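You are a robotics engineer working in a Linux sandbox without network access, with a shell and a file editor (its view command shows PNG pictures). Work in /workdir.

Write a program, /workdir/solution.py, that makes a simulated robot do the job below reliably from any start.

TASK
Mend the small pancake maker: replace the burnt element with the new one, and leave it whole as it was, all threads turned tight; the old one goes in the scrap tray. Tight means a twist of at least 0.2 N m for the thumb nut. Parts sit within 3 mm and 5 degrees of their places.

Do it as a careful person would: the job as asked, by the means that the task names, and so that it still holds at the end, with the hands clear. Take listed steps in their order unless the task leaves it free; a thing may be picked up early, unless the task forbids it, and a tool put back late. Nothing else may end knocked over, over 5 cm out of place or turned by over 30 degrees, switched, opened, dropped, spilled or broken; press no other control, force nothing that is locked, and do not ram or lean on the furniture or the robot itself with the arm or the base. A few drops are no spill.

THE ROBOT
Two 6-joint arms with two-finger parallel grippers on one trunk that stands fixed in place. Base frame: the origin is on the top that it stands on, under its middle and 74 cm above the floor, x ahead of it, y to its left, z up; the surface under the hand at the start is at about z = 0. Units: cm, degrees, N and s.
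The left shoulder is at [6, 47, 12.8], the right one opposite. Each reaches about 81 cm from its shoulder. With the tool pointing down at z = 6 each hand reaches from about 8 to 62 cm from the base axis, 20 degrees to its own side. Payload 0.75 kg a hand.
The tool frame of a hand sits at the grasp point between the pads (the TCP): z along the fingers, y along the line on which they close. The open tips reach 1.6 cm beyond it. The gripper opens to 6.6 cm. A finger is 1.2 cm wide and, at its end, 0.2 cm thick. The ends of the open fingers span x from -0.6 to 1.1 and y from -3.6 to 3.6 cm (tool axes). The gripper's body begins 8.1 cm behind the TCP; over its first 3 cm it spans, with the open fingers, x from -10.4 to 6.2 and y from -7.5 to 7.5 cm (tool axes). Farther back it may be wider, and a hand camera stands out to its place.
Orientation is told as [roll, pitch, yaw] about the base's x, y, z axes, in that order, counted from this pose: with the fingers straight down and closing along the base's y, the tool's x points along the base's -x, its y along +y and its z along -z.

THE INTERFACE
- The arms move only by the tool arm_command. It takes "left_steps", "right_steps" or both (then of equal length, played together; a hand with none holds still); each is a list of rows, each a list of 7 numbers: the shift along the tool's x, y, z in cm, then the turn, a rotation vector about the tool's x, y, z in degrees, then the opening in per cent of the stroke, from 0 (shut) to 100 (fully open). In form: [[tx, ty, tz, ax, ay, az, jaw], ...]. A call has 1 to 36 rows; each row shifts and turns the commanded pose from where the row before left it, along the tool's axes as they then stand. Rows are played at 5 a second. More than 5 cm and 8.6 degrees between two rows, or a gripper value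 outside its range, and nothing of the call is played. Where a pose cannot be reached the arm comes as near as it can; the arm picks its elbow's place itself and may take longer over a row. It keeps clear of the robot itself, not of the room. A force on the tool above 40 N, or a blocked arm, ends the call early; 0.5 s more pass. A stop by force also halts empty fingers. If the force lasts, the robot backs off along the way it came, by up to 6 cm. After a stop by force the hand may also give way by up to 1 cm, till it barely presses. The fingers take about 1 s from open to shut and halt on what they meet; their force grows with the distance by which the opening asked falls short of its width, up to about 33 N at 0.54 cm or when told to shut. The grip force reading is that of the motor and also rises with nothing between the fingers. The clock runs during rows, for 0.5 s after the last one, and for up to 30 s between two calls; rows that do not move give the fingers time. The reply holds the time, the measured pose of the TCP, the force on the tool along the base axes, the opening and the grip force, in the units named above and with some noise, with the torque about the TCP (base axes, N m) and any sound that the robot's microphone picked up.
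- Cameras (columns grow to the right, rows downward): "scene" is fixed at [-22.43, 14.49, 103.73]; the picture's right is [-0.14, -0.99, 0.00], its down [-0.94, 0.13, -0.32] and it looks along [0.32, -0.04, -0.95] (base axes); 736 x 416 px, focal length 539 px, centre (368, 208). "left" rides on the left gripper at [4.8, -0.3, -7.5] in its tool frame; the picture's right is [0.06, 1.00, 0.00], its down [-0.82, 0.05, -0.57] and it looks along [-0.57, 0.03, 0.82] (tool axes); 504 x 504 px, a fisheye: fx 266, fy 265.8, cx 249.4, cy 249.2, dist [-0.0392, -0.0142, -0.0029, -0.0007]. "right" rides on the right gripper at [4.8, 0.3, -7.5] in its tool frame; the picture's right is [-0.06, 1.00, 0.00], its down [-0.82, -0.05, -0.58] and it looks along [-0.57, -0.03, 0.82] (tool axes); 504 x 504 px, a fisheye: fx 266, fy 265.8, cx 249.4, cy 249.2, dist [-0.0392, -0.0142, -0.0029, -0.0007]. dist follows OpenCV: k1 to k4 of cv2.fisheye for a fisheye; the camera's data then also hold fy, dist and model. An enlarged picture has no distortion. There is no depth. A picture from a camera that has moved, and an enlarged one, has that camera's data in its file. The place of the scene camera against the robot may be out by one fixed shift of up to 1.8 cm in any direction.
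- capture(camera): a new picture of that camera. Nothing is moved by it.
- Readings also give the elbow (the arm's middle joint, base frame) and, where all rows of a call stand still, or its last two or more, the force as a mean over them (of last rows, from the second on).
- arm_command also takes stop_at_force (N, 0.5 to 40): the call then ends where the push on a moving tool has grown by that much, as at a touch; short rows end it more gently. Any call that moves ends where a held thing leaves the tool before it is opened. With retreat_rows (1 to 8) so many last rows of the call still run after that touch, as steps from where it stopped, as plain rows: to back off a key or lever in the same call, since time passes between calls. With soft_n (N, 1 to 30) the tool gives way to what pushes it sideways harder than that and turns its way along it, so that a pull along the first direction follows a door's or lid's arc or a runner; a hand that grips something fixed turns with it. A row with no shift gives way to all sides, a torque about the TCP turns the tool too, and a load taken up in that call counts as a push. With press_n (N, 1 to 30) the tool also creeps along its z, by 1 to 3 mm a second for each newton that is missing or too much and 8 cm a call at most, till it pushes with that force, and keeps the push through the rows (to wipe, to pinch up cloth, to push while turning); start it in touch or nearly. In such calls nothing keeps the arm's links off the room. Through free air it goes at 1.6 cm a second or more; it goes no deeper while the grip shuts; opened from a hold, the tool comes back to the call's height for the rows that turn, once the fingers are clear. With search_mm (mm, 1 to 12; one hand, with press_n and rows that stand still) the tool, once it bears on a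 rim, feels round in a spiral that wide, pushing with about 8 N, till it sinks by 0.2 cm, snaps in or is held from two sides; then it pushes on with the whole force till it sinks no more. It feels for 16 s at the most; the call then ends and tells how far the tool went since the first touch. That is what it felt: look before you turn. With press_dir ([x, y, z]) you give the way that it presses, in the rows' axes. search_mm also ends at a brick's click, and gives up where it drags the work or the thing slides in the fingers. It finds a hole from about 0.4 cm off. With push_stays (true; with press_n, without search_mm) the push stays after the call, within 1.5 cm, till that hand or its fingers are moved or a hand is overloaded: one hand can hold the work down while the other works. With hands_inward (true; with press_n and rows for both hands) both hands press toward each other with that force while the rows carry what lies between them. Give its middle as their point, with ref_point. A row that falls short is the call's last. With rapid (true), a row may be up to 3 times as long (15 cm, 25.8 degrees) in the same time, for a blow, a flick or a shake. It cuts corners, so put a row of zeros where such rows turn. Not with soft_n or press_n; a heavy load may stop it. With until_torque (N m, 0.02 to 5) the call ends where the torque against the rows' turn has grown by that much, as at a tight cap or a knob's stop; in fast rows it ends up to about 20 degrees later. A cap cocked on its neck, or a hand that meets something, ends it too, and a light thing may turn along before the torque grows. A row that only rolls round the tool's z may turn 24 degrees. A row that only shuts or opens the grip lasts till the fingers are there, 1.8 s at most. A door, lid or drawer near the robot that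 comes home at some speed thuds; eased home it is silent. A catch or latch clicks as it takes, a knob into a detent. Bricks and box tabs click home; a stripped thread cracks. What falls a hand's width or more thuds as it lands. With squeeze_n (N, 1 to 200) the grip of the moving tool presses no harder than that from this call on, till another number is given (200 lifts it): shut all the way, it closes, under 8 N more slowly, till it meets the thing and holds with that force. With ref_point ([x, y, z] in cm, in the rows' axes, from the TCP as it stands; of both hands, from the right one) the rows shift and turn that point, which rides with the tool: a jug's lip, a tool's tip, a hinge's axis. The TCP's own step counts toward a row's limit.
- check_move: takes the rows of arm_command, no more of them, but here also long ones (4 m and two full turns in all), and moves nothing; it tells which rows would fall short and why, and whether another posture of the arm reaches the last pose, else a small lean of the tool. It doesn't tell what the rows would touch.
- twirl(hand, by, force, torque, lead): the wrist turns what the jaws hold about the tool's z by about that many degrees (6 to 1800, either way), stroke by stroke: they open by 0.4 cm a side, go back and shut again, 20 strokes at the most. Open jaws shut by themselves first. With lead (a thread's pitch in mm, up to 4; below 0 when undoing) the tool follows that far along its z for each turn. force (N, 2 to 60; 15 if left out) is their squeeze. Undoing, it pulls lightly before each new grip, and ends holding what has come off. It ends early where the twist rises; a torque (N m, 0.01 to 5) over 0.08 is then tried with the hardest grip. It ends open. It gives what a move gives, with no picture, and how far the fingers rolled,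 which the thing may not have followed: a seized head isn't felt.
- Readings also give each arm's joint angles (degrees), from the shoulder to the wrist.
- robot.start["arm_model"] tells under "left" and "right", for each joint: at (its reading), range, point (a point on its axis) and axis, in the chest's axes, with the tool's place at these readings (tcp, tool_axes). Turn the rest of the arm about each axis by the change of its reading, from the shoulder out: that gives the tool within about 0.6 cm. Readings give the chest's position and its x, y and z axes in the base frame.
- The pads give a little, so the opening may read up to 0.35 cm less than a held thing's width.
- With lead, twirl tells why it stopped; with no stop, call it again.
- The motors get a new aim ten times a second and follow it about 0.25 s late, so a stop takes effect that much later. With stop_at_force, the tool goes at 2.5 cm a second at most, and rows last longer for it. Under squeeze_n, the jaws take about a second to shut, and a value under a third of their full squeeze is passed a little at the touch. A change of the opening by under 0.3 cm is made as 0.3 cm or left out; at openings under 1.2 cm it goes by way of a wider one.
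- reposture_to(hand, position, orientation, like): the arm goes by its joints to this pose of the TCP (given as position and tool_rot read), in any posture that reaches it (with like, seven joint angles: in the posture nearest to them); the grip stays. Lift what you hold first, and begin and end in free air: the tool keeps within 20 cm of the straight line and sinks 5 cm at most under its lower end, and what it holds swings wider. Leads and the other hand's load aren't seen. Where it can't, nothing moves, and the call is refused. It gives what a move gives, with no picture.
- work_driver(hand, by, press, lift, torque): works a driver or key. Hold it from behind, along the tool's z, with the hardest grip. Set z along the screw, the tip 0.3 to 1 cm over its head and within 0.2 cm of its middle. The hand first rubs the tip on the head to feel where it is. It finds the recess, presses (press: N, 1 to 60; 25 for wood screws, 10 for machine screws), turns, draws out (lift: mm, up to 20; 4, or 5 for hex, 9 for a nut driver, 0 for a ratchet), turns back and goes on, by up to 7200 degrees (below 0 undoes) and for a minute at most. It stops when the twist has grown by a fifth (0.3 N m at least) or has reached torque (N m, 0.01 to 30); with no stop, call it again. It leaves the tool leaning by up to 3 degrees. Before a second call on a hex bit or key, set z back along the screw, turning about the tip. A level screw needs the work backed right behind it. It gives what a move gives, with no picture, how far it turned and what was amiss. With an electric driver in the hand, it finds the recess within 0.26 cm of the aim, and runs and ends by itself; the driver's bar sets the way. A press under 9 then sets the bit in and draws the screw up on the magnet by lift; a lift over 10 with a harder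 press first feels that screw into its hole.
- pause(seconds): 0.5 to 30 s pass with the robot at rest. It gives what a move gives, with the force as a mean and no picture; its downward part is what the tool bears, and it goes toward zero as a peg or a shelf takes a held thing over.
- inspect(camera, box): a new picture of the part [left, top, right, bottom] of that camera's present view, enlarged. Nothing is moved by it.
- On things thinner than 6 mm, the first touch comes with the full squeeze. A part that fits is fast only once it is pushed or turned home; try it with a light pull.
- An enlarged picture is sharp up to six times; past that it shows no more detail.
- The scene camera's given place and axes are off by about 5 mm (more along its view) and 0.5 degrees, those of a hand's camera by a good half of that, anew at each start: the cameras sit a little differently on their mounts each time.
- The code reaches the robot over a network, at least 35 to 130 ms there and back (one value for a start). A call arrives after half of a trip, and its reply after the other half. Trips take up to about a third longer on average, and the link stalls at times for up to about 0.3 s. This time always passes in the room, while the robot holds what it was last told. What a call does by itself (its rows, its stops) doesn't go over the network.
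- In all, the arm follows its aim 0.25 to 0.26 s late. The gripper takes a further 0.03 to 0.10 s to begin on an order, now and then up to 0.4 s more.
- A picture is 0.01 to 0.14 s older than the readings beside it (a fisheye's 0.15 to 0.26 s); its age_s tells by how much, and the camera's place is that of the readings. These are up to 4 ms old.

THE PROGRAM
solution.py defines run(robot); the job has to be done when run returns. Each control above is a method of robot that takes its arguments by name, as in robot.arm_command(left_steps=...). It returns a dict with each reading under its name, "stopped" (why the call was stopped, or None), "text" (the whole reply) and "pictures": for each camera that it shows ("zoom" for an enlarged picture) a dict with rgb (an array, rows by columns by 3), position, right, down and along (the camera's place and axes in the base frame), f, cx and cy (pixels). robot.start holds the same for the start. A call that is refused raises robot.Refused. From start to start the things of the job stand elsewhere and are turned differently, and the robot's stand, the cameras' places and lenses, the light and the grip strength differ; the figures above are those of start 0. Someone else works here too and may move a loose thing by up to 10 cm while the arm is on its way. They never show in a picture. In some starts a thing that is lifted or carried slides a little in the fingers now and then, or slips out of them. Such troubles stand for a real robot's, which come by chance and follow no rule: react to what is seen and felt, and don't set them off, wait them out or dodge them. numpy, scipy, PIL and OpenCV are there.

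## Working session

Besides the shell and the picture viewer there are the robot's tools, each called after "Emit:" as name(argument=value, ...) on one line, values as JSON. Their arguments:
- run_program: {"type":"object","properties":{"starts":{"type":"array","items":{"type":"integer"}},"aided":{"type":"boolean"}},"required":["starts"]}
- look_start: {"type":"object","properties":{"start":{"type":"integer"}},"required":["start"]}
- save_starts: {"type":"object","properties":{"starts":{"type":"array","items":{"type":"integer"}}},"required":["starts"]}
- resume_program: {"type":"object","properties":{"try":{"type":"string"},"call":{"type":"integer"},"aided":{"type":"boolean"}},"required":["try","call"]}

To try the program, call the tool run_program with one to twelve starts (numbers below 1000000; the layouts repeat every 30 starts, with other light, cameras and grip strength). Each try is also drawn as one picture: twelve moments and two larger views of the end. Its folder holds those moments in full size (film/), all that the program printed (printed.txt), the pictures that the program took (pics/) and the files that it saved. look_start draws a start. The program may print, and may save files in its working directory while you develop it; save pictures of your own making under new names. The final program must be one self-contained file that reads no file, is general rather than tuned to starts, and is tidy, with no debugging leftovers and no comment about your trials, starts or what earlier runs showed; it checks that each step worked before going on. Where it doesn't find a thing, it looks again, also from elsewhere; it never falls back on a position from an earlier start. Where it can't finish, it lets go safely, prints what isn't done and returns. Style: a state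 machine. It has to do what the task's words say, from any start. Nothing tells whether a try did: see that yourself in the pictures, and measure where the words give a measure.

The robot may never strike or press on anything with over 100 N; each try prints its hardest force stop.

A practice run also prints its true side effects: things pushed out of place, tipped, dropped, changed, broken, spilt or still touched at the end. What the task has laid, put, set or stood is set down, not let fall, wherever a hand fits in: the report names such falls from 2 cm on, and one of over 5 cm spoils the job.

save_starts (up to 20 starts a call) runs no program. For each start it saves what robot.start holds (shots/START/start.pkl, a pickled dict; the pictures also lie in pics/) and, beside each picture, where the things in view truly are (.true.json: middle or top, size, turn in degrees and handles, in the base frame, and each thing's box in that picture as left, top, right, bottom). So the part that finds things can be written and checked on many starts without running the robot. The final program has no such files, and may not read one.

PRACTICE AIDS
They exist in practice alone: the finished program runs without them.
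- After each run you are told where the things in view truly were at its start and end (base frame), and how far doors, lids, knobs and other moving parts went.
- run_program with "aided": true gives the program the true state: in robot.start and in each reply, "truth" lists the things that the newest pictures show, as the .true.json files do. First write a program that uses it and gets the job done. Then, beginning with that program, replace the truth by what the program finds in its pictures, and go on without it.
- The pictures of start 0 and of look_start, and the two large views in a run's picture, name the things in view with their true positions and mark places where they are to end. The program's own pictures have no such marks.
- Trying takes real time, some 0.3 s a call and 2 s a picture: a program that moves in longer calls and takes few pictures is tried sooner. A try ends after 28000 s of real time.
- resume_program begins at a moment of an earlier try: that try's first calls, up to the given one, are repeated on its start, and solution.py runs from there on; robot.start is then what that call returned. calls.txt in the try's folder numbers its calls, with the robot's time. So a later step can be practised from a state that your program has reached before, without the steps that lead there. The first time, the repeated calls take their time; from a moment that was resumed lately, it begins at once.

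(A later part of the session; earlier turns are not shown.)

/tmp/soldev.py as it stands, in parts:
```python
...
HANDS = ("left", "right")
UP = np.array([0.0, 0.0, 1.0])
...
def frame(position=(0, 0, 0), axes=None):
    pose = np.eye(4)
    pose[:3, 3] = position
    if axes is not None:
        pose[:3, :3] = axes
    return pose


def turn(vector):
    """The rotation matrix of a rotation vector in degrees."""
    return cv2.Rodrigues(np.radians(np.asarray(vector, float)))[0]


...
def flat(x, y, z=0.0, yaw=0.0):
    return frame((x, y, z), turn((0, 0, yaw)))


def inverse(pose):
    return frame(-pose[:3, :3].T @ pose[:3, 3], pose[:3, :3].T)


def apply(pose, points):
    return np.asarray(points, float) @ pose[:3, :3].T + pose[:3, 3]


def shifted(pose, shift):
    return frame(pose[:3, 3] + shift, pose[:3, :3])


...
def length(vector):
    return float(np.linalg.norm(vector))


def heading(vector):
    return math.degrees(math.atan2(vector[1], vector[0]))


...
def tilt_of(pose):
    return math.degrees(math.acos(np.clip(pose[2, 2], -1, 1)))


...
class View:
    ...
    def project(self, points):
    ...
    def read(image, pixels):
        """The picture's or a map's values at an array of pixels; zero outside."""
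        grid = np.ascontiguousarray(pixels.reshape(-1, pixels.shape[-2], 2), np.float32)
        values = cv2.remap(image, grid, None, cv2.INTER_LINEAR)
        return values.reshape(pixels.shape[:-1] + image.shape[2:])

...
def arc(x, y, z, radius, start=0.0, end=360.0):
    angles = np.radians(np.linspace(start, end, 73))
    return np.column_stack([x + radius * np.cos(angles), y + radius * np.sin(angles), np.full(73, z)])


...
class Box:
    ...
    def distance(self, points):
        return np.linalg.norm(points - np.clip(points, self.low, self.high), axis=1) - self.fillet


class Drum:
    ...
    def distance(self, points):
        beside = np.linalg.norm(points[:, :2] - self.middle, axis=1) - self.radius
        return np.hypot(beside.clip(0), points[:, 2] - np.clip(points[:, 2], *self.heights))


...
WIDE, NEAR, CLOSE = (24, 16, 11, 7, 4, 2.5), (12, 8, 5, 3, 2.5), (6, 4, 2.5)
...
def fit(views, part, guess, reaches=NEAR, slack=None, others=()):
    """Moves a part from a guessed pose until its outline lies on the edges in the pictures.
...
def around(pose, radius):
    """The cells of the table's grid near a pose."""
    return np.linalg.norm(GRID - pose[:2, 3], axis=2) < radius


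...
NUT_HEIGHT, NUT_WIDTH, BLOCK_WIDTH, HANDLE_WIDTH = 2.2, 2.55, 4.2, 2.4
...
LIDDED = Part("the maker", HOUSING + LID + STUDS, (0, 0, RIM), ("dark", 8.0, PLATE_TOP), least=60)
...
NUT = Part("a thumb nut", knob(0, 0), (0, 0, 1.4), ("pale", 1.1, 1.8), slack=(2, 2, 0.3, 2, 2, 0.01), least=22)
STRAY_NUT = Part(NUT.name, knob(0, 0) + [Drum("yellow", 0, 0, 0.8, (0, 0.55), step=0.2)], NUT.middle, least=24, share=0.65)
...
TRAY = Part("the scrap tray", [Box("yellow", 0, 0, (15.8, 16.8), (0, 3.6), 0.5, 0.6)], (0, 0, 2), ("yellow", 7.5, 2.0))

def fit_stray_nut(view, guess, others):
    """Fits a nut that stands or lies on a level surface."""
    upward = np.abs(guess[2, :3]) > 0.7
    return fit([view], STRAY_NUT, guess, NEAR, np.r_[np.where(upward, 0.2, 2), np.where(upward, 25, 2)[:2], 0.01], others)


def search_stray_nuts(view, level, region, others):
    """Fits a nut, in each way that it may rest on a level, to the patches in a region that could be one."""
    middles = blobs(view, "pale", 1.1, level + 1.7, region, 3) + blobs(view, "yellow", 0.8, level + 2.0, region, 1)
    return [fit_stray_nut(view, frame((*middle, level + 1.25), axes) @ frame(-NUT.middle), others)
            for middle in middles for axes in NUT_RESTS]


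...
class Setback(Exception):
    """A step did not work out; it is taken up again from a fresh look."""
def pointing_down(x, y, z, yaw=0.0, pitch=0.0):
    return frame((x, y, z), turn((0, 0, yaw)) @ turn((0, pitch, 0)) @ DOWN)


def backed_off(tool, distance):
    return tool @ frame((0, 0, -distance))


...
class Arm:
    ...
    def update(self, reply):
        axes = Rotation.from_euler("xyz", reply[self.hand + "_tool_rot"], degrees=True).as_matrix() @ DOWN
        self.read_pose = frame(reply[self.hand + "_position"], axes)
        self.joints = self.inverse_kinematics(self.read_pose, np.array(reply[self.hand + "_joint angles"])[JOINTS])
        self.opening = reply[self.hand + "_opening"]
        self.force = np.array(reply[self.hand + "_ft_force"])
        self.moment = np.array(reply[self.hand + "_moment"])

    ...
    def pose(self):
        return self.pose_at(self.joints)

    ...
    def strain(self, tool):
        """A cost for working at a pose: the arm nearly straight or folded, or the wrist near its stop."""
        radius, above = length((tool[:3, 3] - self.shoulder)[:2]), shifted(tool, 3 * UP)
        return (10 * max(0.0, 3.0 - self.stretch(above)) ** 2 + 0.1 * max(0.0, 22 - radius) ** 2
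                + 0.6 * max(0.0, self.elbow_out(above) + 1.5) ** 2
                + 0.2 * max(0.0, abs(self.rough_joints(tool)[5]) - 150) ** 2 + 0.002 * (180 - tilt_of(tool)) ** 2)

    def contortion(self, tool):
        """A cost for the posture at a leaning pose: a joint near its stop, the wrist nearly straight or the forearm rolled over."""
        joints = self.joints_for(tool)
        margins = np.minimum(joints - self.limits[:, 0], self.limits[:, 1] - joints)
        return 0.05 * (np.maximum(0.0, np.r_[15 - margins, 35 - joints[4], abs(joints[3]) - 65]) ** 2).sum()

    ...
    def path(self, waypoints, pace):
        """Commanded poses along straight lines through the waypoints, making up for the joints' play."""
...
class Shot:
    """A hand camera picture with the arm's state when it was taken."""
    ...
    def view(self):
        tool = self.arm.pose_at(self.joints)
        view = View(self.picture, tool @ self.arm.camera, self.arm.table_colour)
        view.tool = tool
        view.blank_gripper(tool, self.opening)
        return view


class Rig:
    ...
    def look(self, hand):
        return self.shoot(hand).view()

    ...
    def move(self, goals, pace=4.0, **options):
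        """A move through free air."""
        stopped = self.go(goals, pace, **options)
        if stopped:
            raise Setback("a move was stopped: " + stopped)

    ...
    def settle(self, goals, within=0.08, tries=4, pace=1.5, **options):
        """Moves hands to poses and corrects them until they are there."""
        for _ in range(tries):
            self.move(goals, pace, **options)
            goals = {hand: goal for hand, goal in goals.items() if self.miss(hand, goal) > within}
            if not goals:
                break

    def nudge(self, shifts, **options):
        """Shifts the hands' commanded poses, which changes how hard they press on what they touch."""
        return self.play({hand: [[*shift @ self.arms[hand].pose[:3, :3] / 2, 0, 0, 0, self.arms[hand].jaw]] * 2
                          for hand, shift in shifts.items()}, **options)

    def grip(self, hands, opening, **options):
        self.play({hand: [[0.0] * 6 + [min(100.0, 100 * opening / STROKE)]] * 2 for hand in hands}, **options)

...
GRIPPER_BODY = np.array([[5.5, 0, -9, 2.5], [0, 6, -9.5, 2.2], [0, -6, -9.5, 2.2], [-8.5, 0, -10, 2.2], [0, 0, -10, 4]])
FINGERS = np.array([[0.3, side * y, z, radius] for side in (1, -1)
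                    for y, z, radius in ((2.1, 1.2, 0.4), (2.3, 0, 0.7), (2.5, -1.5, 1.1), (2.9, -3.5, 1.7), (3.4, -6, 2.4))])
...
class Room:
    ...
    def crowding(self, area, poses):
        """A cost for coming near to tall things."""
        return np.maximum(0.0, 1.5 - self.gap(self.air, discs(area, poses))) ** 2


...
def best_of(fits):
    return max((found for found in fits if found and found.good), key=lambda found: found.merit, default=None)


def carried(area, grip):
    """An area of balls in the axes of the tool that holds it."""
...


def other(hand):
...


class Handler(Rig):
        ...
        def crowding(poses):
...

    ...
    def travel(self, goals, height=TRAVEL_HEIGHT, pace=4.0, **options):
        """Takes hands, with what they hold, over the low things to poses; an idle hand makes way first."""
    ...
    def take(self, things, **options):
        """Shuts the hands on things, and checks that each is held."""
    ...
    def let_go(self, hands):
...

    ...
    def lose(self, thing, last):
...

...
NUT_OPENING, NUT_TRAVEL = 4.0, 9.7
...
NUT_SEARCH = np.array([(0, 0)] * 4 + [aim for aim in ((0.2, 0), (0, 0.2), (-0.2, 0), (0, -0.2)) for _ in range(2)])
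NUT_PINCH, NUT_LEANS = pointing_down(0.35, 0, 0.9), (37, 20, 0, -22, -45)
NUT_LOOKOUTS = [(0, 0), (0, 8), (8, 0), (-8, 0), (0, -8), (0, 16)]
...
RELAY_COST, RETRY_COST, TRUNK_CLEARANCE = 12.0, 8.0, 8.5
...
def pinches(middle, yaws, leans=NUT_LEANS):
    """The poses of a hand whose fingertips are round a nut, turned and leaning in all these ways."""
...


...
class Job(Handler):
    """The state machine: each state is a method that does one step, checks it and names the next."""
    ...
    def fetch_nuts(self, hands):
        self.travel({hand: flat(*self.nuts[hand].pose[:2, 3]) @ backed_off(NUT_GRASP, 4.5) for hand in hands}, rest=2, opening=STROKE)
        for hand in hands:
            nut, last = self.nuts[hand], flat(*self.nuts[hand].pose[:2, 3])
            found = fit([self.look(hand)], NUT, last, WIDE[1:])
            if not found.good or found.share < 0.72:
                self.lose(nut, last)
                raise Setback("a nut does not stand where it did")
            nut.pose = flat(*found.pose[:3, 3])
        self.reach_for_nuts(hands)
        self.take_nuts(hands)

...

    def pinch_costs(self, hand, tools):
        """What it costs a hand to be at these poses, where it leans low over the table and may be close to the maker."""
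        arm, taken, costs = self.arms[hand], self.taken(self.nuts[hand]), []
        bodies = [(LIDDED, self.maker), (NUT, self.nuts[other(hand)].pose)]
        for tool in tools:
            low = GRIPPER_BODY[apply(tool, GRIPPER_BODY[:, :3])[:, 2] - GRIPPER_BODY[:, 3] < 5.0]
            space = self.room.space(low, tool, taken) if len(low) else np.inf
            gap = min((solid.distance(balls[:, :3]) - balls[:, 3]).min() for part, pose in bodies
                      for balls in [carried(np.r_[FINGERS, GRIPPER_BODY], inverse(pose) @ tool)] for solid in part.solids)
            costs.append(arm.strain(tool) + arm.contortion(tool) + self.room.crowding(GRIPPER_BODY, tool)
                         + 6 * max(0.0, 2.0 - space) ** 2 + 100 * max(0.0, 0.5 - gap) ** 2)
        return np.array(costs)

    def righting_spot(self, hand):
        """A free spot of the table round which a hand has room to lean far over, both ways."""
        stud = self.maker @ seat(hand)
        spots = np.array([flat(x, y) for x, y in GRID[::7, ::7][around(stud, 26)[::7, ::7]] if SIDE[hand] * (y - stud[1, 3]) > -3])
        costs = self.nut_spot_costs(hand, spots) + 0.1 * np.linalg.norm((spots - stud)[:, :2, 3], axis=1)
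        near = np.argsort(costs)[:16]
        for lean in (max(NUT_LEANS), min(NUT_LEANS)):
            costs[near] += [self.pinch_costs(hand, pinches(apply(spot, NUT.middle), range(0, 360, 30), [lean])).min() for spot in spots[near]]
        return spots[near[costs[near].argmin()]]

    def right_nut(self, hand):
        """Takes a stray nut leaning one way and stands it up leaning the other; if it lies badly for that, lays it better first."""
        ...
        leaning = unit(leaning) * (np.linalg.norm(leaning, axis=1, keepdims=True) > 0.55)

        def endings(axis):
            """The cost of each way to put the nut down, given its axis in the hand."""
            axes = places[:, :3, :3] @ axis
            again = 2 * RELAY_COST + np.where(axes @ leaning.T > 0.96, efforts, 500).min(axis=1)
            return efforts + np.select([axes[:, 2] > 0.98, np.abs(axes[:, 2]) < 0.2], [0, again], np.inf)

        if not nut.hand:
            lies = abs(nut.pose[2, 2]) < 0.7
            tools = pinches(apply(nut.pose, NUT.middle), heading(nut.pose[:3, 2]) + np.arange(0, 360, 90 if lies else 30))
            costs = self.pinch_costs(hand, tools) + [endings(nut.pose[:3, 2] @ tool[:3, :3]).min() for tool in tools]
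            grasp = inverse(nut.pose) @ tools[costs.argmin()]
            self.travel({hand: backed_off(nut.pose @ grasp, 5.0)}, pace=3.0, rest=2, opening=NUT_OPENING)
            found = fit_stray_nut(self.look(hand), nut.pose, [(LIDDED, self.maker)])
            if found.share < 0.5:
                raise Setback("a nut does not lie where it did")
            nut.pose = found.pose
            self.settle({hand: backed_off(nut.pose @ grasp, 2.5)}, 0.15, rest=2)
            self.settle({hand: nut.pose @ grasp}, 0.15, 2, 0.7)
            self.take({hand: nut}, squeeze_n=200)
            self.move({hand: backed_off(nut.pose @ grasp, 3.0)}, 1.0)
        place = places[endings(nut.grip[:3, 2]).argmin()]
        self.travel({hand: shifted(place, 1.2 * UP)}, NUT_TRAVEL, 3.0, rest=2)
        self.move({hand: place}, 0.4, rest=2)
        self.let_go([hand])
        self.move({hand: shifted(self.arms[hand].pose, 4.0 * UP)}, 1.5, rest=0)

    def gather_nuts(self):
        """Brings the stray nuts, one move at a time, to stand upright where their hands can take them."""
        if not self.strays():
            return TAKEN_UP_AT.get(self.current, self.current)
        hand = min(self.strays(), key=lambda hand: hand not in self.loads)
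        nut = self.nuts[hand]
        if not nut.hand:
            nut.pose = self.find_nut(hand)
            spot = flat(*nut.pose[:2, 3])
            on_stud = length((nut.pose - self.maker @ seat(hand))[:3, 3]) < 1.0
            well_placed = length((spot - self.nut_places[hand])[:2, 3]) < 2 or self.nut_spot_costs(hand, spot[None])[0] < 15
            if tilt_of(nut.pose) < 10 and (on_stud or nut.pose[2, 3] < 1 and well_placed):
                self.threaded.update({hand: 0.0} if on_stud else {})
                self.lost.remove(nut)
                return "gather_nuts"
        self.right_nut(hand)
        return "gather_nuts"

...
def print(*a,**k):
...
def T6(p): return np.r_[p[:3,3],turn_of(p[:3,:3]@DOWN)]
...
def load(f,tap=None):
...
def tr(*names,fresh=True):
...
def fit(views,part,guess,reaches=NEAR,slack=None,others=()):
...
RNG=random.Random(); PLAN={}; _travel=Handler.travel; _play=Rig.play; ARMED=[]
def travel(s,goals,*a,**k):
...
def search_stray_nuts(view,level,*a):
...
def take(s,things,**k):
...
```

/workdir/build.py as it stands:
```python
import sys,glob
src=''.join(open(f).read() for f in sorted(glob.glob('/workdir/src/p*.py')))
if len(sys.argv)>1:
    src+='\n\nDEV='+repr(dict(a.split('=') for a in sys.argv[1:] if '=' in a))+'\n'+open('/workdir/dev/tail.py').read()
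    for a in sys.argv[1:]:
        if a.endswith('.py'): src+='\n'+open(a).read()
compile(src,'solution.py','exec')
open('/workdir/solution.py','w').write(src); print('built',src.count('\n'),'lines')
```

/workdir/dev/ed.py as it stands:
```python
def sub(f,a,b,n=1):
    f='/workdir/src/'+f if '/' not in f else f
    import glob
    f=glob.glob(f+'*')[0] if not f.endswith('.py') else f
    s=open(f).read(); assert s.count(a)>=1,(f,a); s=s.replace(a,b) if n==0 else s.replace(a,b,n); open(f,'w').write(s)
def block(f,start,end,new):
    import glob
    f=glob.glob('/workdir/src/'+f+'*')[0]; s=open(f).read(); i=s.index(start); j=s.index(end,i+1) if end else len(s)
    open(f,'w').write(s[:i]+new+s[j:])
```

```bash
cd /workdir; cat > /tmp/e.py <<'E'
exec(open('/workdir/dev/ed.py').read())
block('p2','def fit_stray_nut','def search_stray_nuts','''def shows_brass(view, nut):
    """Whether the top of what looks like an upright nut is yellower in the middle, as its brass collar is even where it glares."""
    rings = view.read(view.rgb, view.project(np.array([apply(nut, arc(0, 0, NUT_HEIGHT, radius)) for radius in (0.55, 1.0)]))) + 1
    inner, outer = np.median(np.log(rings[..., 2] / rings[..., 1]), axis=1)
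    return inner < outer - 0.05


def fit_stray_nut(view, guess, others, rise=0.2):
    """Fits a nut that stands or lies on a level surface."""
    upward = np.abs(guess[2, :3]) > 0.7
    found = fit([view], STRAY_NUT, guess, NEAR, np.r_[np.where(upward, rise, 2), np.where(upward, 25, 2)[:2], 0.01], others)
    if tilt_of(found.pose) < 20 and shows_brass(view, found.pose):
        found.pose = found.pose @ frame((0, 0, NUT_HEIGHT), turn((180, 0, 0)))
    return found


''')
sub('p3','''        return 0.05 * (np.maximum(0.0, np.r_[15 - margins, 35 - joints[4], abs(joints[3]) - 65]) ** 2).sum()''',
'''        return 0.05 * (np.maximum(0.0, np.r_[15 - margins, 2 * (joints[2] - 148), 35 - joints[4], abs(joints[3]) - 65]) ** 2).sum()''')
sub('p3','a joint near its stop, the wrist nearly straight or the forearm rolled over.','a joint near its stop, the elbow folded, the wrist straight or rolled over.')
sub('p4','''FINGERS = ''','''WRIST = np.array([[0, 0, -19, 4.0]])
FINGERS = ''')
sub('p6','pointing_down(0.35, 0, 0.9), (37','pointing_down(0.35, 0, 0.95), (37')
sub('p6','''            if not found.good or found.share < 0.72:
                self.lose(nut, last)''','''            if not found.good or found.share < 0.72 or shows_brass(view, found.pose):
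                self.lose(nut, last)''')
sub('p6','''            nut, last = self.nuts[hand], flat(*self.nuts[hand].pose[:2, 3])
            found = fit([self.look(hand)], NUT, last, WIDE[1:])''','''            nut, last, view = self.nuts[hand], flat(*self.nuts[hand].pose[:2, 3]), self.look(hand)
            found = fit([view], NUT, last, WIDE[1:])''')
block('p6','    def pinch_costs','    def righting_spot','''    def pinch_costs(self, hand, tools):
        """What it costs a hand to be at these poses, where it leans low over the table and may be close to other things."""
        arm, nut, costs = self.arms[hand], self.nuts[hand], []
        taken, bodies = self.taken(nut), [(LIDDED, self.maker), (TRAY, self.tray), (NUT, self.nuts[other(hand)].pose)]
        for tool in tools:
            body = carried(GRIPPER_BODY, tool)
            low = GRIPPER_BODY[body[:, 2] - body[:, 3] < 5.0]
            space = self.room.space(low, tool, taken) if len(low) else np.inf
            gap = min((solid.distance(balls[:, :3]) - balls[:, 3]).min() for part, pose in bodies
                      for balls in [carried(np.r_[FINGERS, GRIPPER_BODY], inverse(pose) @ tool)] for solid in part.solids)
            inward = 20 - np.linalg.norm(body[:, :2] - arm.shoulder[:2], axis=1).min()
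            failures = sum(np.abs(tool - failed)[:3, :3].max() < 0.3 and length((tool - failed)[:3, 3]) < 3 for failed in nut.tried)
            costs.append(arm.strain(tool) + arm.contortion(tool) + self.room.crowding(np.r_[GRIPPER_BODY, WRIST], tool)
                         + 6 * max(0.0, 2.0 - space) ** 2 + 100 * max(0.0, 0.5 - gap) ** 2 + max(0.0, inward) ** 2
                         + 3 * RETRY_COST * failures)
        return np.array(costs)

''')
block('p6','        if not nut.hand:\n            lies =','    def gather_nuts','''        if not nut.hand:
            yaws = heading(nut.pose[:3, 2]) + np.arange(0, 360, 90 if abs(nut.pose[2, 2]) < 0.7 else 30)
            tools = pinches(apply(nut.pose, (0, 0, 1.2 + 0.3 * nut.pose[2, 2])), yaws)
            costs = self.pinch_costs(hand, tools) + [endings(nut.pose[:3, 2] @ tool[:3, :3]).min() for tool in tools]
            nut.tried.append(tools[costs.argmin()])
            self.pinch_nut(hand, inverse(nut.pose) @ nut.tried[-1])
            nut.tried.pop()
        nut.tried.append(places[endings(nut.grip[:3, 2]).argmin()])
        self.travel({hand: shifted(nut.tried[-1], 1.2 * UP)}, NUT_TRAVEL, 3.0, rest=2)
        self.move({hand: nut.tried[-1]}, 0.4, rest=2)
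        nut.tried.pop()
        self.let_go([hand])
        self.move({hand: shifted(self.arms[hand].pose, 4.0 * UP)}, 1.5, rest=0)

    def pinch_nut(self, hand, grasp):
        """Takes a stray nut with the fingertips, easing them off the table first if they have touched it."""
        arm, nut = self.arms[hand], self.nuts[hand]
        self.travel({hand: backed_off(nut.pose @ grasp, 5.0)}, pace=3.0, rest=2, opening=NUT_OPENING)
        found = fit_stray_nut(self.look(hand), nut.pose, [(LIDDED, self.maker)], 0.4)
        if found.share < 0.5 or found.pose[:3, 2] @ nut.pose[:3, 2] < 0.8:
            raise Setback("a nut does not lie as it did")
        nut.pose = found.pose
        self.settle({hand: backed_off(nut.pose @ grasp, 2.5)}, 0.15, rest=2)
        self.move({hand: nut.pose @ grasp}, 0.6, rest=2)
        if arm.force[2] > 6:
            self.nudge({hand: (0.1 + 0.025 * arm.force[2]) * UP})
        self.take({hand: nut}, squeeze_n=200)
        self.move({hand: backed_off(nut.pose @ grasp, 3.0)}, 1.0)

''')
E
python3 /tmp/e.py; cat > /tmp/t2.py <<'E'
_h=RNG.choice(HANDS)
PLAN.update({('scrap_old','left'):1,('scrap_old','right'):1} if RNG.random()<.5 else {('plug_in','left'):1,('plug_in','right'):1})
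PLAN.update({(RNG.choice(['take_plate_off','put_plate_on']),'left'):1,(RNG.choice(['park_nuts','set_nuts_on']),_h):1})
def tn(s):
    if len(s.threaded)<2: return 'set_nuts_on'
    print('BOTH ON'); tr('nut','plate','element'); raise Halt
Job.tighten_nuts=tn
E
python3 build.py rec=12 real=1080 /tmp/inj.py /tmp/t2.py; cp solution.py /tmp/soldev.py; cat > /tmp/o3.py <<'E'
import sys,glob,os,re,json; os.chdir('/tmp'); sys.path.insert(0,'/tmp')
from soldev import *
import soldev; soldev.print=lambda *a:0
from PIL import Image
import builtins; print=builtins.print
job,_=load(sorted(glob.glob('/workdir/runs/051_start1/ck_*gather_nuts.pkl'))[1]); job.lost={job.nuts['left']}
for k in (103,113):
    pf=f'/workdir/runs/051_start1/pics/{k}_left.png'; s=json.load(open(pf[:-3]+'json')); s['rgb']=np.array(Image.open(pf).convert('RGB')); v=Shot(job.arms['left'],s).view()
    f=best_of(search_stray_nuts(v,0,around(frame((35,15,0)),4),[(LIDDED,job.maker)])); print(apply(f.pose,NUT.middle),tilt_of(f.pose),f.share)
job.nuts['left'].pose=f.pose
class Stop(Exception): pass
def pn(h,g): print(T6(job.nuts[h].pose@g),job.nut_places[h][:2,3]); raise Stop
job.pinch_nut=pn
for i in range(2):
    t=time.time()
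    try: job.right_nut('left')
    except Stop: print(time.time()-t)
E
OMP_NUM_THREADS=1 timeout 100 python3 /tmp/o3.py
```

```text
built 2064 lines
Traceback (most recent call last):
  File "/tmp/o3.py", line 9, in <module>
    f=best_of(search_stray_nuts(v,0,around(frame((35,15,0)),4),[(LIDDED,job.maker)])); print(apply(f.pose,NUT.middle),tilt_of(f.pose),f.share)
              ~~~~~~~~~~~~~~~~~^^^^^^^^^^^^^^^^^^^^^^^^^^^^^^^^^^^^^^^^^^^^^^^^^^^^^
  File "/tmp/soldev.py", line 2049, in search_stray_nuts
    if fs: _report('strays',[view],STRAY_NUT,max(fs,key=lambda f:f.merit),a[1])
           ~~~~~~~^^^^^^^^^^^^^^^^^^^^^^^^^^^^^^^^^^^^^^^^^^^^^^^^^^^^^^^^^^^^^
  File "/tmp/soldev.py", line 1962, in _report
    print(f'   ({TAP.n}) {kind} {name}: {P6(f.pose)} mid {apply(f.pose,part.middle)} share {f.share:.2f} n {f.count}'+('' if f.good else ' BAD'))
                 ^^^^^
AttributeError: 'NoneType' object has no attribute 'n'
```

```bash
cd /workdir && ls && wc -l src/*.py solution.py && cat /tmp/t2.py && cat /tmp/inj.py
```

```text
build.py
dev
mont.py
pics
runs
shots
show.sh
solution.py
src
src_0540
src_0655
start0
sumr.sh
survey.py
    84 src/p0_head.py
   389 src/p1_view.py
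    80 src/p2_parts.py
   296 src/p3_arm.py
    64 src/p4_room.py
   155 src/p5_hands.py
   826 src/p6_job.py
  2064 solution.py
  3958 total
_h=RNG.choice(HANDS)
PLAN.update({('scrap_old','left'):1,('scrap_old','right'):1} if RNG.random()<.5 else {('plug_in','left'):1,('plug_in','right'):1})
PLAN.update({(RNG.choice(['take_plate_off','put_plate_on']),'left'):1,(RNG.choice(['park_nuts','set_nuts_on']),_h):1})
def tn(s):
    if len(s.threaded)<2: return 'set_nuts_on'
    print('BOTH ON'); tr('nut','plate','element'); raise Halt
Job.tighten_nuts=tn
import random
RNG=random.Random(); PLAN={}; _travel=Handler.travel; _play=Rig.play; ARMED=[]
def travel(s,goals,*a,**k):
    for h in goals:
        key=(s.current,h)
        if h in s.loads and s.loads[h] not in s.lost and PLAN.get(key,0)>0 and s.miss(h,goals[h])>6 and not ARMED: ARMED.append(key)
    try: _travel(s,goals,*a,**k)
    finally: ARMED.clear()
def play(s,rows,**o):
    if not ARMED or ARMED[0][1] not in rows: return _play(s,rows,**o)
    key=ARMED.pop(); h=key[1]; PLAN[key]-=1; n=len(rows[h]); k=RNG.randint(min(2,n-3),max(2,n-4)); j=min(100,100*(s.arms[h].opening+1.2)/STROKE)
    r={g:[list(x) for x in (own+[[0.]*6+own[-1][6:]]*40)[:k+2]] for g,own in rows.items()}
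    for x in r[h][k:]: x[6]=j
    r[h]+=[[0.]*6+[j]]*2+[[0.]*6+[0.]]*3
    _play(s,r,**o); print('INJECTED',key,k,n,T6(s.arms[h].pose)); return 'injected slip'
Handler.travel=travel; Rig.play=play
_after(Job,'right_nut',lambda s,r,h: (print('righted',h,s.nut_places[h][:2,3],T6(s.arms[h].pose),'as',tilt_of(s.nuts[h].pose)),TAP.truth and tr('nut')))
_after(Job,'find_nut',lambda s,r,h: print('FOUND',h,apply(r,NUT.middle),round(tilt_of(r)),round(heading(r[:3,2]))))
_ssn=search_stray_nuts
def search_stray_nuts(view,level,*a):
    _depth[0]+=1
    try: fs=_ssn(view,level,*a)
    finally: _depth[0]-=1
    if fs: _report('strays',[view],STRAY_NUT,max(fs,key=lambda f:f.merit),a[1])
    return fs
_take=Handler.take
def take(s,things,**k):
    for h,t in things.items():
        if t in s.lost: print('PINCH',h,T6(s.arms[h].pose),s.arms[h].force)
    _take(s,things,**k)
Handler.take=take
```

Emit:
run_program(starts=[0,1,3,5,7,8,11,13,19,25], aided=true)

```text
start 0: the program ran to its end; ended at 418 s after 239 calls; force stops 10, the hardest at 47 N; side effects: none; picture: runs/052_start0/film.png
truly, at the start (base frame, cm): well plate middle [27.0, 11.0, 4.2], turned -90.0 degrees; new element middle [0.6, -13.9, 1.5], turned -58.0 degrees; thumb nut middle [27.0, 21.4, 6.0], turned -90.0 degrees; thumb nut middle [27.0, 0.6, 6.0], turned -90.0 degrees; scrap tray top [37.0, -16.5, 0.4], turned -90.0 degrees; leaflet middle [51.4, 27.4, 13.3], turned -91.0 degrees; small pancake maker middle [26.8, 11.0, 2.9], turned -90.0 degrees; card insert middle [20.0, -16.0, 1.4], turned -90.0 degrees; scrap tray middle [37.0, -16.5, 1.8], turned -90.0 degrees
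truly, at the end (base frame, cm): well plate middle [12.6, 24.0, 0.9], turned -135.0 degrees; new element middle [0.6, -13.9, 1.5], turned -58.0 degrees; thumb nut middle [34.9, -1.0, 1.1], turned -24.0 degrees; burnt element middle [32.6, -11.5, 2.1], turned -125.0 degrees; scrap tray top [38.2, -16.9, 0.4], turned -87.0 degrees; scrap tray middle [38.2, -16.9, 1.8], turned -87.0 degrees; card insert middle [20.0, -16.0, 1.4], turned -90.0 degrees; small pancake maker middle [26.5, 11.1, 2.9], turned -90.0 degrees; leaflet middle [51.4, 27.4, 13.3], turned -91.0 degrees
END 239

start 1: the program ran to its end; ended at 500 s after 299 calls; force stops 0; side effects: none; picture: runs/052_start1/film.png
truly, at the start (base frame, cm): well plate middle [32.0, 6.0, 4.2], turned -90.0 degrees; new element middle [13.5, -8.8, 2.1], turned -107.0 degrees; thumb nut middle [32.0, 16.4, 6.0], turned -90.0 degrees; thumb nut middle [32.0, -4.4, 6.0], turned -90.0 degrees; scrap tray top [42.0, -21.5, 0.4], turned -90.0 degrees; scrap tray middle [42.0, -21.5, 1.8], turned -90.0 degrees; small pancake maker middle [31.8, 6.0, 2.9], turned -90.0 degrees; card insert middle [13.7, -8.8, 1.4], turned -107.0 degrees; leaflet middle [59.4, 13.5, 13.3], turned -82.0 degrees
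truly, at the end (base frame, cm): well plate middle [32.4, 3.7, 4.2], turned -101.0 degrees; thumb nut middle [34.4, 13.9, 6.6], turned 97.0 degrees; thumb nut middle [30.5, -6.5, 6.6], turned -88.0 degrees; burnt element middle [41.6, -21.2, 1.9], turned -90.0 degrees; scrap tray top [41.9, -21.9, 0.4], turned -89.0 degrees; small pancake maker middle [32.3, 3.7, 2.9], turned -101.0 degrees; card insert middle [13.7, -8.9, 1.4], turned -107.0 degrees; scrap tray middle [41.9, -21.9, 1.8], turned -89.0 degrees; leaflet middle [59.4, 13.5, 13.3], turned -82.0 degrees
END 299

start 3: the program ran to its end; ended at 458 s after 273 calls; force stops 0; side effects: none; picture: runs/052_start3/film.png
truly, at the start (base frame, cm): well plate middle [32.0, -4.0, 4.2], turned -90.0 degrees; new element middle [11.1, -28.5, 1.5], turned 171.0 degrees; thumb nut middle [32.0, 6.4, 6.0], turned -90.0 degrees; thumb nut middle [32.0, -14.4, 6.0], turned -90.0 degrees; scrap tray top [42.0, -31.5, 0.4], turned -90.0 degrees; small pancake maker middle [31.8, -4.0, 2.9], turned -90.0 degrees; scrap tray middle [42.0, -31.5, 1.8], turned -90.0 degrees; card insert middle [13.1, -19.1, 1.4], turned -61.0 degrees; leaflet middle [58.5, 12.5, 13.3], turned -100.0 degrees
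truly, at the end (base frame, cm): well plate middle [31.7, -4.1, 4.2], turned -89.0 degrees; thumb nut middle [31.5, 6.4, 6.6], turned -97.0 degrees; thumb nut middle [31.9, -14.4, 6.6], turned -92.0 degrees; burnt element middle [42.9, -31.4, 1.9], turned 90.0 degrees; scrap tray top [42.0, -31.5, 0.4], turned -90.0 degrees; small pancake maker middle [31.5, -4.0, 2.9], turned -89.0 degrees; card insert middle [13.1, -19.1, 1.4], turned -61.0 degrees; leaflet middle [58.5, 12.5, 13.3], turned -100.0 degrees; scrap tray middle [42.0, -31.5, 1.8], turned -90.0 degrees
END 273

start 5: the program ran to its end; ended at 574 s after 307 calls; force stops 0; side effects: none; picture: runs/052_start5/film.png
truly, at the start (base frame, cm): well plate middle [27.0, 6.0, 4.2], turned -90.0 degrees; new element middle [12.2, -23.4, 2.1], turned -73.0 degrees; thumb nut middle [27.0, 16.4, 6.0], turned -90.0 degrees; thumb nut middle [27.0, -4.4, 6.0], turned -90.0 degrees; scrap tray top [37.0, -21.5, 0.4], turned -90.0 degrees; leaflet middle [51.9, 10.7, 13.3], turned -83.0 degrees; scrap tray middle [37.0, -21.5, 1.8], turned -90.0 degrees; small pancake maker middle [26.8, 6.0, 2.9], turned -90.0 degrees; card insert middle [12.4, -23.4, 1.4], turned -73.0 degrees
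truly, at the end (base frame, cm): well plate middle [26.7, 6.1, 4.2], turned -90.0 degrees; thumb nut middle [26.7, 16.5, 6.6], turned 128.0 degrees; thumb nut middle [26.8, -4.3, 6.6], turned -84.0 degrees; burnt element middle [37.3, -21.6, 1.9], turned 90.0 degrees; scrap tray top [37.0, -21.7, 0.4], turned -90.0 degrees; small pancake maker middle [26.5, 6.1, 2.9], turned -90.0 degrees; card insert middle [12.4, -23.5, 1.4], turned -73.0 degrees; scrap tray middle [37.0, -21.7, 1.8], turned -90.0 degrees; leaflet middle [51.9, 10.7, 13.3], turned -83.0 degrees
END 307

start 7: the program ran to its end; ended at 529 s after 287 calls; force stops 0; side effects: none; picture: runs/052_start7/film.png
truly, at the start (base frame, cm): well plate middle [17.0, 6.0, 4.2], turned -90.0 degrees; new element middle [4.4, -23.1, 2.1], turned -105.0 degrees; thumb nut middle [17.0, 16.4, 6.0], turned -90.0 degrees; thumb nut middle [17.0, -4.4, 6.0], turned -90.0 degrees; scrap tray top [27.0, -21.5, 0.4], turned -90.0 degrees; leaflet middle [42.9, 18.4, 13.3], turned -103.0 degrees; scrap tray middle [27.0, -21.5, 1.8], turned -90.0 degrees; small pancake maker middle [16.8, 6.0, 2.9], turned -90.0 degrees; card insert middle [4.6, -23.2, 1.4], turned -105.0 degrees
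truly, at the end (base frame, cm): well plate middle [16.6, 5.8, 4.2], turned -90.0 degrees; thumb nut middle [16.7, 16.3, 6.6], turned 107.0 degrees; thumb nut middle [16.6, -4.5, 6.6], turned -117.0 degrees; burnt element middle [27.4, -21.5, 1.9], turned 90.0 degrees; scrap tray top [27.0, -21.5, 0.4], turned -90.0 degrees; small pancake maker middle [16.5, 5.9, 2.9], turned -90.0 degrees; scrap tray middle [27.0, -21.5, 1.8], turned -90.0 degrees; card insert middle [4.6, -23.1, 1.4], turned -105.0 degrees; leaflet middle [42.9, 18.4, 13.3], turned -103.0 degrees
END 287

start 8: the program ran to its end; ended at 518 s after 298 calls; force stops 1, the hardest at 47 N; side effects: none; picture: runs/052_start8/film.png
truly, at the start (base frame, cm): well plate middle [27.0, 1.0, 4.2], turned -90.0 degrees; new element middle [16.5, -25.7, 2.1], turned -91.0 degrees; thumb nut middle [27.0, 11.4, 6.0], turned -90.0 degrees; thumb nut middle [27.0, -9.4, 6.0], turned -90.0 degrees; scrap tray top [37.0, -26.5, 0.4], turned -90.0 degrees; scrap tray middle [37.0, -26.5, 1.8], turned -90.0 degrees; small pancake maker middle [26.8, 1.0, 2.9], turned -90.0 degrees; leaflet middle [52.1, 16.7, 13.3], turned -102.0 degrees; card insert middle [16.8, -25.8, 1.4], turned -91.0 degrees
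truly, at the end (base frame, cm): well plate middle [26.8, 1.0, 4.2], turned -91.0 degrees; thumb nut middle [26.8, 11.4, 6.6], turned 85.0 degrees; thumb nut middle [26.7, -9.4, 6.6], turned -90.0 degrees; burnt element middle [37.5, -26.8, 1.9], turned 90.0 degrees; scrap tray top [37.0, -26.5, 0.4], turned -90.0 degrees; small pancake maker middle [26.5, 1.0, 2.9], turned -90.0 degrees; card insert middle [16.8, -25.7, 1.4], turned -91.0 degrees; scrap tray middle [37.0, -26.5, 1.8], turned -90.0 degrees; leaflet middle [52.1, 16.7, 13.3], turned -102.0 degrees
END 298

start 11: the program ran to its end; ended at 630 s after 328 calls; force stops 0; side effects: none; picture: runs/052_start11/film.png
truly, at the start (base frame, cm): well plate middle [17.0, 11.0, 4.2], turned -90.0 degrees; new element middle [4.9, -22.9, 1.3], turned -23.0 degrees; thumb nut middle [17.0, 21.4, 6.0], turned -90.0 degrees; thumb nut middle [17.0, 0.6, 6.0], turned -90.0 degrees; scrap tray top [27.0, -16.5, 0.4], turned -90.0 degrees; leaflet middle [44.9, 24.8, 13.3], turned -92.0 degrees; scrap tray middle [27.0, -16.5, 1.8], turned -90.0 degrees; small pancake maker middle [16.8, 11.0, 2.9], turned -90.0 degrees; card insert middle [9.5, -14.5, 1.4], turned -85.0 degrees
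truly, at the end (base frame, cm): well plate middle [17.1, 14.8, 4.2], turned -81.0 degrees; thumb nut middle [15.4, 25.0, 6.6], turned -112.0 degrees; thumb nut middle [18.9, 4.5, 6.6], turned -148.0 degrees; burnt element middle [26.2, -16.5, 1.7], turned -78.0 degrees; scrap tray top [27.0, -16.4, 0.4], turned -89.0 degrees; small pancake maker middle [16.9, 14.7, 2.9], turned -80.0 degrees; card insert middle [9.5, -14.5, 1.4], turned -85.0 degrees; scrap tray middle [27.0, -16.4, 1.8], turned -89.0 degrees; leaflet middle [44.8, 24.9, 13.3], turned -93.0 degrees
END 328

start 13: the program ran to its end; ended at 699 s after 355 calls; force stops 0; side effects: none; picture: runs/052_start13/film.png
truly, at the start (base frame, cm): well plate middle [27.0, 11.0, 4.2], turned -90.0 degrees; new element middle [7.3, -13.0, 2.1], turned -89.0 degrees; thumb nut middle [27.0, 21.4, 6.0], turned -90.0 degrees; thumb nut middle [27.0, 0.6, 6.0], turned -90.0 degrees; scrap tray top [37.0, -16.5, 0.4], turned -90.0 degrees; scrap tray middle [37.0, -16.5, 1.8], turned -90.0 degrees; leaflet middle [49.7, 22.1, 13.3], turned -84.0 degrees; small pancake maker middle [26.8, 11.0, 2.9], turned -90.0 degrees; card insert middle [7.6, -13.0, 1.4], turned -89.0 degrees
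truly, at the end (base frame, cm): well plate middle [13.2, 25.1, 0.9], turned -150.0 degrees; new element middle [23.1, 9.0, 3.3], turned -90.0 degrees; thumb nut middle [28.1, 41.4, 1.1], turned 112.0 degrees; thumb nut middle [34.2, -0.9, 1.1], turned 10.0 degrees; burnt element middle [36.9, -16.9, 1.9], turned 1.0 degrees; scrap tray top [37.0, -16.5, 0.4], turned -90.0 degrees; small pancake maker middle [26.5, 11.2, 2.9], turned -90.0 degrees; scrap tray middle [37.0, -16.5, 1.8], turned -90.0 degrees; leaflet middle [49.7, 22.1, 13.3], turned -84.0 degrees; card insert middle [7.6, -13.0, 1.4], turned -89.0 degrees
END 355

start 19: the program ran to its end; ended at 522 s after 297 calls; force stops 0; side effects: none; picture: runs/052_start19/film.png
truly, at the start (base frame, cm): well plate middle [17.0, 11.0, 4.2], turned -90.0 degrees; new element middle [-0.7, -15.5, 2.1], turned -95.0 degrees; thumb nut middle [17.0, 21.4, 6.0], turned -90.0 degrees; thumb nut middle [17.0, 0.6, 6.0], turned -90.0 degrees; scrap tray top [27.0, -16.5, 0.4], turned -90.0 degrees; leaflet middle [42.1, 26.8, 13.3], turned -94.0 degrees; scrap tray middle [27.0, -16.5, 1.8], turned -90.0 degrees; small pancake maker middle [16.8, 11.0, 2.9], turned -90.0 degrees; card insert middle [-0.5, -15.5, 1.4], turned -95.0 degrees
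truly, at the end (base frame, cm): well plate middle [16.9, 11.2, 4.2], turned -89.0 degrees; thumb nut middle [16.7, 21.7, 6.6], turned 130.0 degrees; thumb nut middle [17.1, 0.9, 6.6], turned -116.0 degrees; burnt element middle [27.1, -16.9, 1.9], turned 0.0 degrees; scrap tray top [27.0, -16.5, 0.4], turned -90.0 degrees; small pancake maker middle [16.7, 11.3, 2.9], turned -89.0 degrees; scrap tray middle [27.0, -16.5, 1.8], turned -90.0 degrees; leaflet middle [42.1, 26.8, 13.3], turned -94.0 degrees; card insert middle [-0.5, -15.5, 1.4], turned -95.0 degrees
END 297

start 25: the program ran to its end; ended at 481 s after 295 calls; force stops 0; side effects: none; picture: runs/052_start25/film.png
truly, at the start (base frame, cm): well plate middle [22.0, 6.0, 4.2], turned -90.0 degrees; new element middle [2.8, -15.2, 2.1], turned -98.0 degrees; thumb nut middle [22.0, 16.4, 6.0], turned -90.0 degrees; thumb nut middle [22.0, -4.4, 6.0], turned -90.0 degrees; scrap tray top [32.0, -21.5, 0.4], turned -90.0 degrees; leaflet middle [46.5, 10.8, 13.3], turned -88.0 degrees; small pancake maker middle [21.8, 6.0, 2.9], turned -90.0 degrees; scrap tray middle [32.0, -21.5, 1.8], turned -90.0 degrees; card insert middle [3.0, -15.2, 1.4], turned -98.0 degrees
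truly, at the end (base frame, cm): well plate middle [22.0, 5.9, 4.2], turned -89.0 degrees; thumb nut middle [21.7, 16.4, 6.6], turned -48.0 degrees; thumb nut middle [22.1, -4.4, 6.6], turned -119.0 degrees; burnt element middle [31.4, -21.4, 1.9], turned -90.0 degrees; scrap tray top [32.0, -21.5, 0.4], turned -90.0 degrees; small pancake maker middle [21.7, 6.0, 2.9], turned -89.0 degrees; scrap tray middle [32.0, -21.5, 1.8], turned -90.0 degrees; card insert middle [3.0, -15.3, 1.4], turned -99.0 degrees; leaflet middle [46.5, 10.8, 13.3], turned -88.0 degrees
END 295
```

```bash
cd /workdir && for d in runs/052_start{0,13,8,1,11}; do echo "# $d"; grep -E "INJECTED|FOUND|PINCH|righted|^[a-z_]+: |BOTH|END|GUARD|Error|REFUSED|Not done" $d/log.txt | cut -c1-130; done
```

```text
# runs/052_start0
INJECTED ('scrap_old', 'left') 4 14 [19.2   4.78 10.51 -5.83  0.71 26.2 ]
scrap_old: a move was stopped: injected slip
INJECTED ('scrap_old', 'right') 9 15 [ 34.78 -13.9   12.04 -14.63   4.56 153.99]
scrap_old: a move was stopped: injected slip
scrap_old: a move was stopped: stopped in row 2 (right hand): the force on the tool passed its limit at 40 N (the readings are fro
scrap_old: a move was stopped: stopped in row 4 (right hand): the force on the tool passed its limit at 46 N (the readings are fro
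scrap_old: a move was stopped: stopped in row 4 (right hand): the force on the tool passed its limit at 41 N (the readings are fro
scrap_old: a move was stopped: stopped in row 4 (right hand): the force on the tool passed its limit at 42 N (the readings are fro
scrap_old: a move was stopped: stopped in row 4 (right hand): the force on the tool passed its limit at 42 N (the readings are fro
scrap_old: a move was stopped: stopped in row 4 (right hand): the force on the tool passed its limit at 45 N (the readings are fro
scrap_old: a move was stopped: stopped in row 4 (right hand): the force on the tool passed its limit at 45 N (the readings are fro
scrap_old: a move was stopped: stopped in row 4 (right hand): the force on the tool passed its limit at 46 N (the readings are fro
scrap_old: a move was stopped: stopped in row 4 (right hand): the force on the tool passed its limit at 41 N (the readings are fro
scrap_old: a move was stopped: stopped in row 4 (right hand): the force on the tool passed its limit at 47 N (the readings are fro
Not done: putting the burnt element in the scrap tray, fitting the new element, putting the plate on, screwing the nuts on tight.
END call 239 t 417.9 real 604
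# runs/052_start13
INJECTED ('park_nuts', 'left') 4 13 [26.06 32.41 10.03 -0.4   0.05  0.38]
park_nuts: a move was stopped: injected slip
FOUND left [26.12 26.26  6.27] 0 -66
PINCH left [ 26.81  25.8    7.3   11.16  17.63 -65.77] [ 0.  -0.8  0.9]
righted left [27.5 41.5] [28.11 41.85  6.07 -3.54 19.36 19.81] as 0.33272123668275416
FOUND left [27.1  41.48  1.23] 1 -11
INJECTED ('plug_in', 'left') 8 13 [ 25.72  11.19   9.72  -2.75 -10.74  -1.53]
plug_in: a move was stopped: injected slip
fit_new: the new element is not where it was
fit_new: the new element is not where it was
fit_new: the new element is not where it was
fit_new: the new element is not where it was
fit_new: the new element is not where it was
fit_new: the new element is not where it was
TIME GUARD
END call 355 t 698.6 real 1080
# runs/052_start8
INJECTED ('scrap_old', 'right') 5 28 [ 29.    -5.33  11.29  -2.98 -10.3   39.08]
scrap_old: a move was stopped: injected slip
INJECTED ('put_plate_on', 'left') 9 25 [ 24.51  21.68  10.94 -11.37  12.77  -7.1 ]
put_plate_on: a move was stopped: injected slip
set_nuts_on: a nut does not stand where it did
FOUND left [38.89 15.86  1.26] 0 108
PINCH left [  38.37   15.61    2.4    28.64    3.3  -159.76] [ 0.8 -1.   1.4]
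righted left [20.5 13.5] [21.15 13.67  5.86  0.38 20.35 -0.41] as 0.4380134469738994
FOUND left [20.52 13.33  1.26] 0 -34
INJECTED ('set_nuts_on', 'left') 4 10 [26.34 11.94  9.93 -0.25 -0.18  0.21]
set_nuts_on: a move was stopped: injected slip
FOUND left [20.81 13.26  1.2 ] 0 2
BOTH ON
END call 298 t 518.4 real 869
# runs/052_start1
INJECTED ('park_nuts', 'left') 6 11 [35.98 29.11  7.92 -0.26 -0.43 -0.11]
park_nuts: a move was stopped: injected slip
FOUND left [33.34 20.95  1.24] 179 176
PINCH left [ 33.78  21.61   2.32 -18.17  34.06  53.22] [0.3 0.5 1.4]
righted left [34.5 27.5] [ 34.89  27.31   5.98  69.06   0.26 166.02] as 98.38792403842376
FOUND left [33.92 27.5   1.28] 89 180
PINCH left [  33.44   27.71    2.07   57.35    0.85 -168.53] [-1.5  1.7  1.7]
righted left [34.5 27.5] [ 34.64  27.87   6.33 -39.17 -32.93 -94.3 ] as 6.552925682075277
FOUND left [34.43 27.63  1.27] 1 80
take_plate_off: the plate is not where it was
INJECTED ('scrap_old', 'right') 9 15 [ 41.66 -18.31  11.98  -0.38   9.74  -0.06]
scrap_old: a move was stopped: injected slip
plug_in: the maker has moved
INJECTED ('put_plate_on', 'left') 2 29 [ 24.22  30.88  10.85  -9.33  11.32 -14.1 ]
put_plate_on: a move was stopped: injected slip
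BOTH ON
END call 299 t 499.9 real 872
# runs/052_start11
INJECTED ('park_nuts', 'right') 6 10 [26.14 -1.02  5.8   0.62  0.32 -0.68]
park_nuts: a move was stopped: injected slip
FOUND right [19.75 -5.27  1.26] 91 23
PINCH right [  20.42   -4.84    2.68  -61.35  -11.72 -147.55] [ 4.2  5.6 -2. ]
righted right [41.5 -7.5] [ 40.53  -7.25   5.39 -50.71   9.38 152.6 ] as 8.422792097776927
FOUND right [40.32 -6.88  0.58] 179 105
PINCH right [ 39.7   -6.65   2.08 -53.16   7.38 156.49] [-1.1 -2.9  1.6]
righted right [41.5 -7.5] [ 41.14  -7.27   5.76 -16.82 -42.75 -38.32] as 97.68816887641631
FOUND right [41.68 -7.45  1.29] 90 -41
PINCH right [ 42.15  -7.78   2.37  12.67  35.13 -37.51] [ 0.2 -0.2  1.3]
righted right [41.5 -7.5] [ 41.72  -8.07   5.79  39.27 -32.31  94.19] as 7.541789772543464
FOUND right [41.58 -7.19  1.26] 1 -118
INJECTED ('take_plate_off', 'left') 32 39 [ 20.04  30.42  10.12  -5.29   8.22 -34.22]
take_plate_off: a move was stopped: injected slip
scrap_old: the burnt element is not where it was
INJECTED ('scrap_old', 'left') 11 20 [ 24.45  -8.13  11.39  -7.93 -23.77 -88.33]
scrap_old: a move was stopped: injected slip
INJECTED ('scrap_old', 'right') 14 18 [ 27.87 -16.78  12.01   1.2   22.25  -0.06]
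scrap_old: a move was stopped: injected slip
plug_in: the maker has moved
BOTH ON
END call 328 t 629.7 real 1035
```

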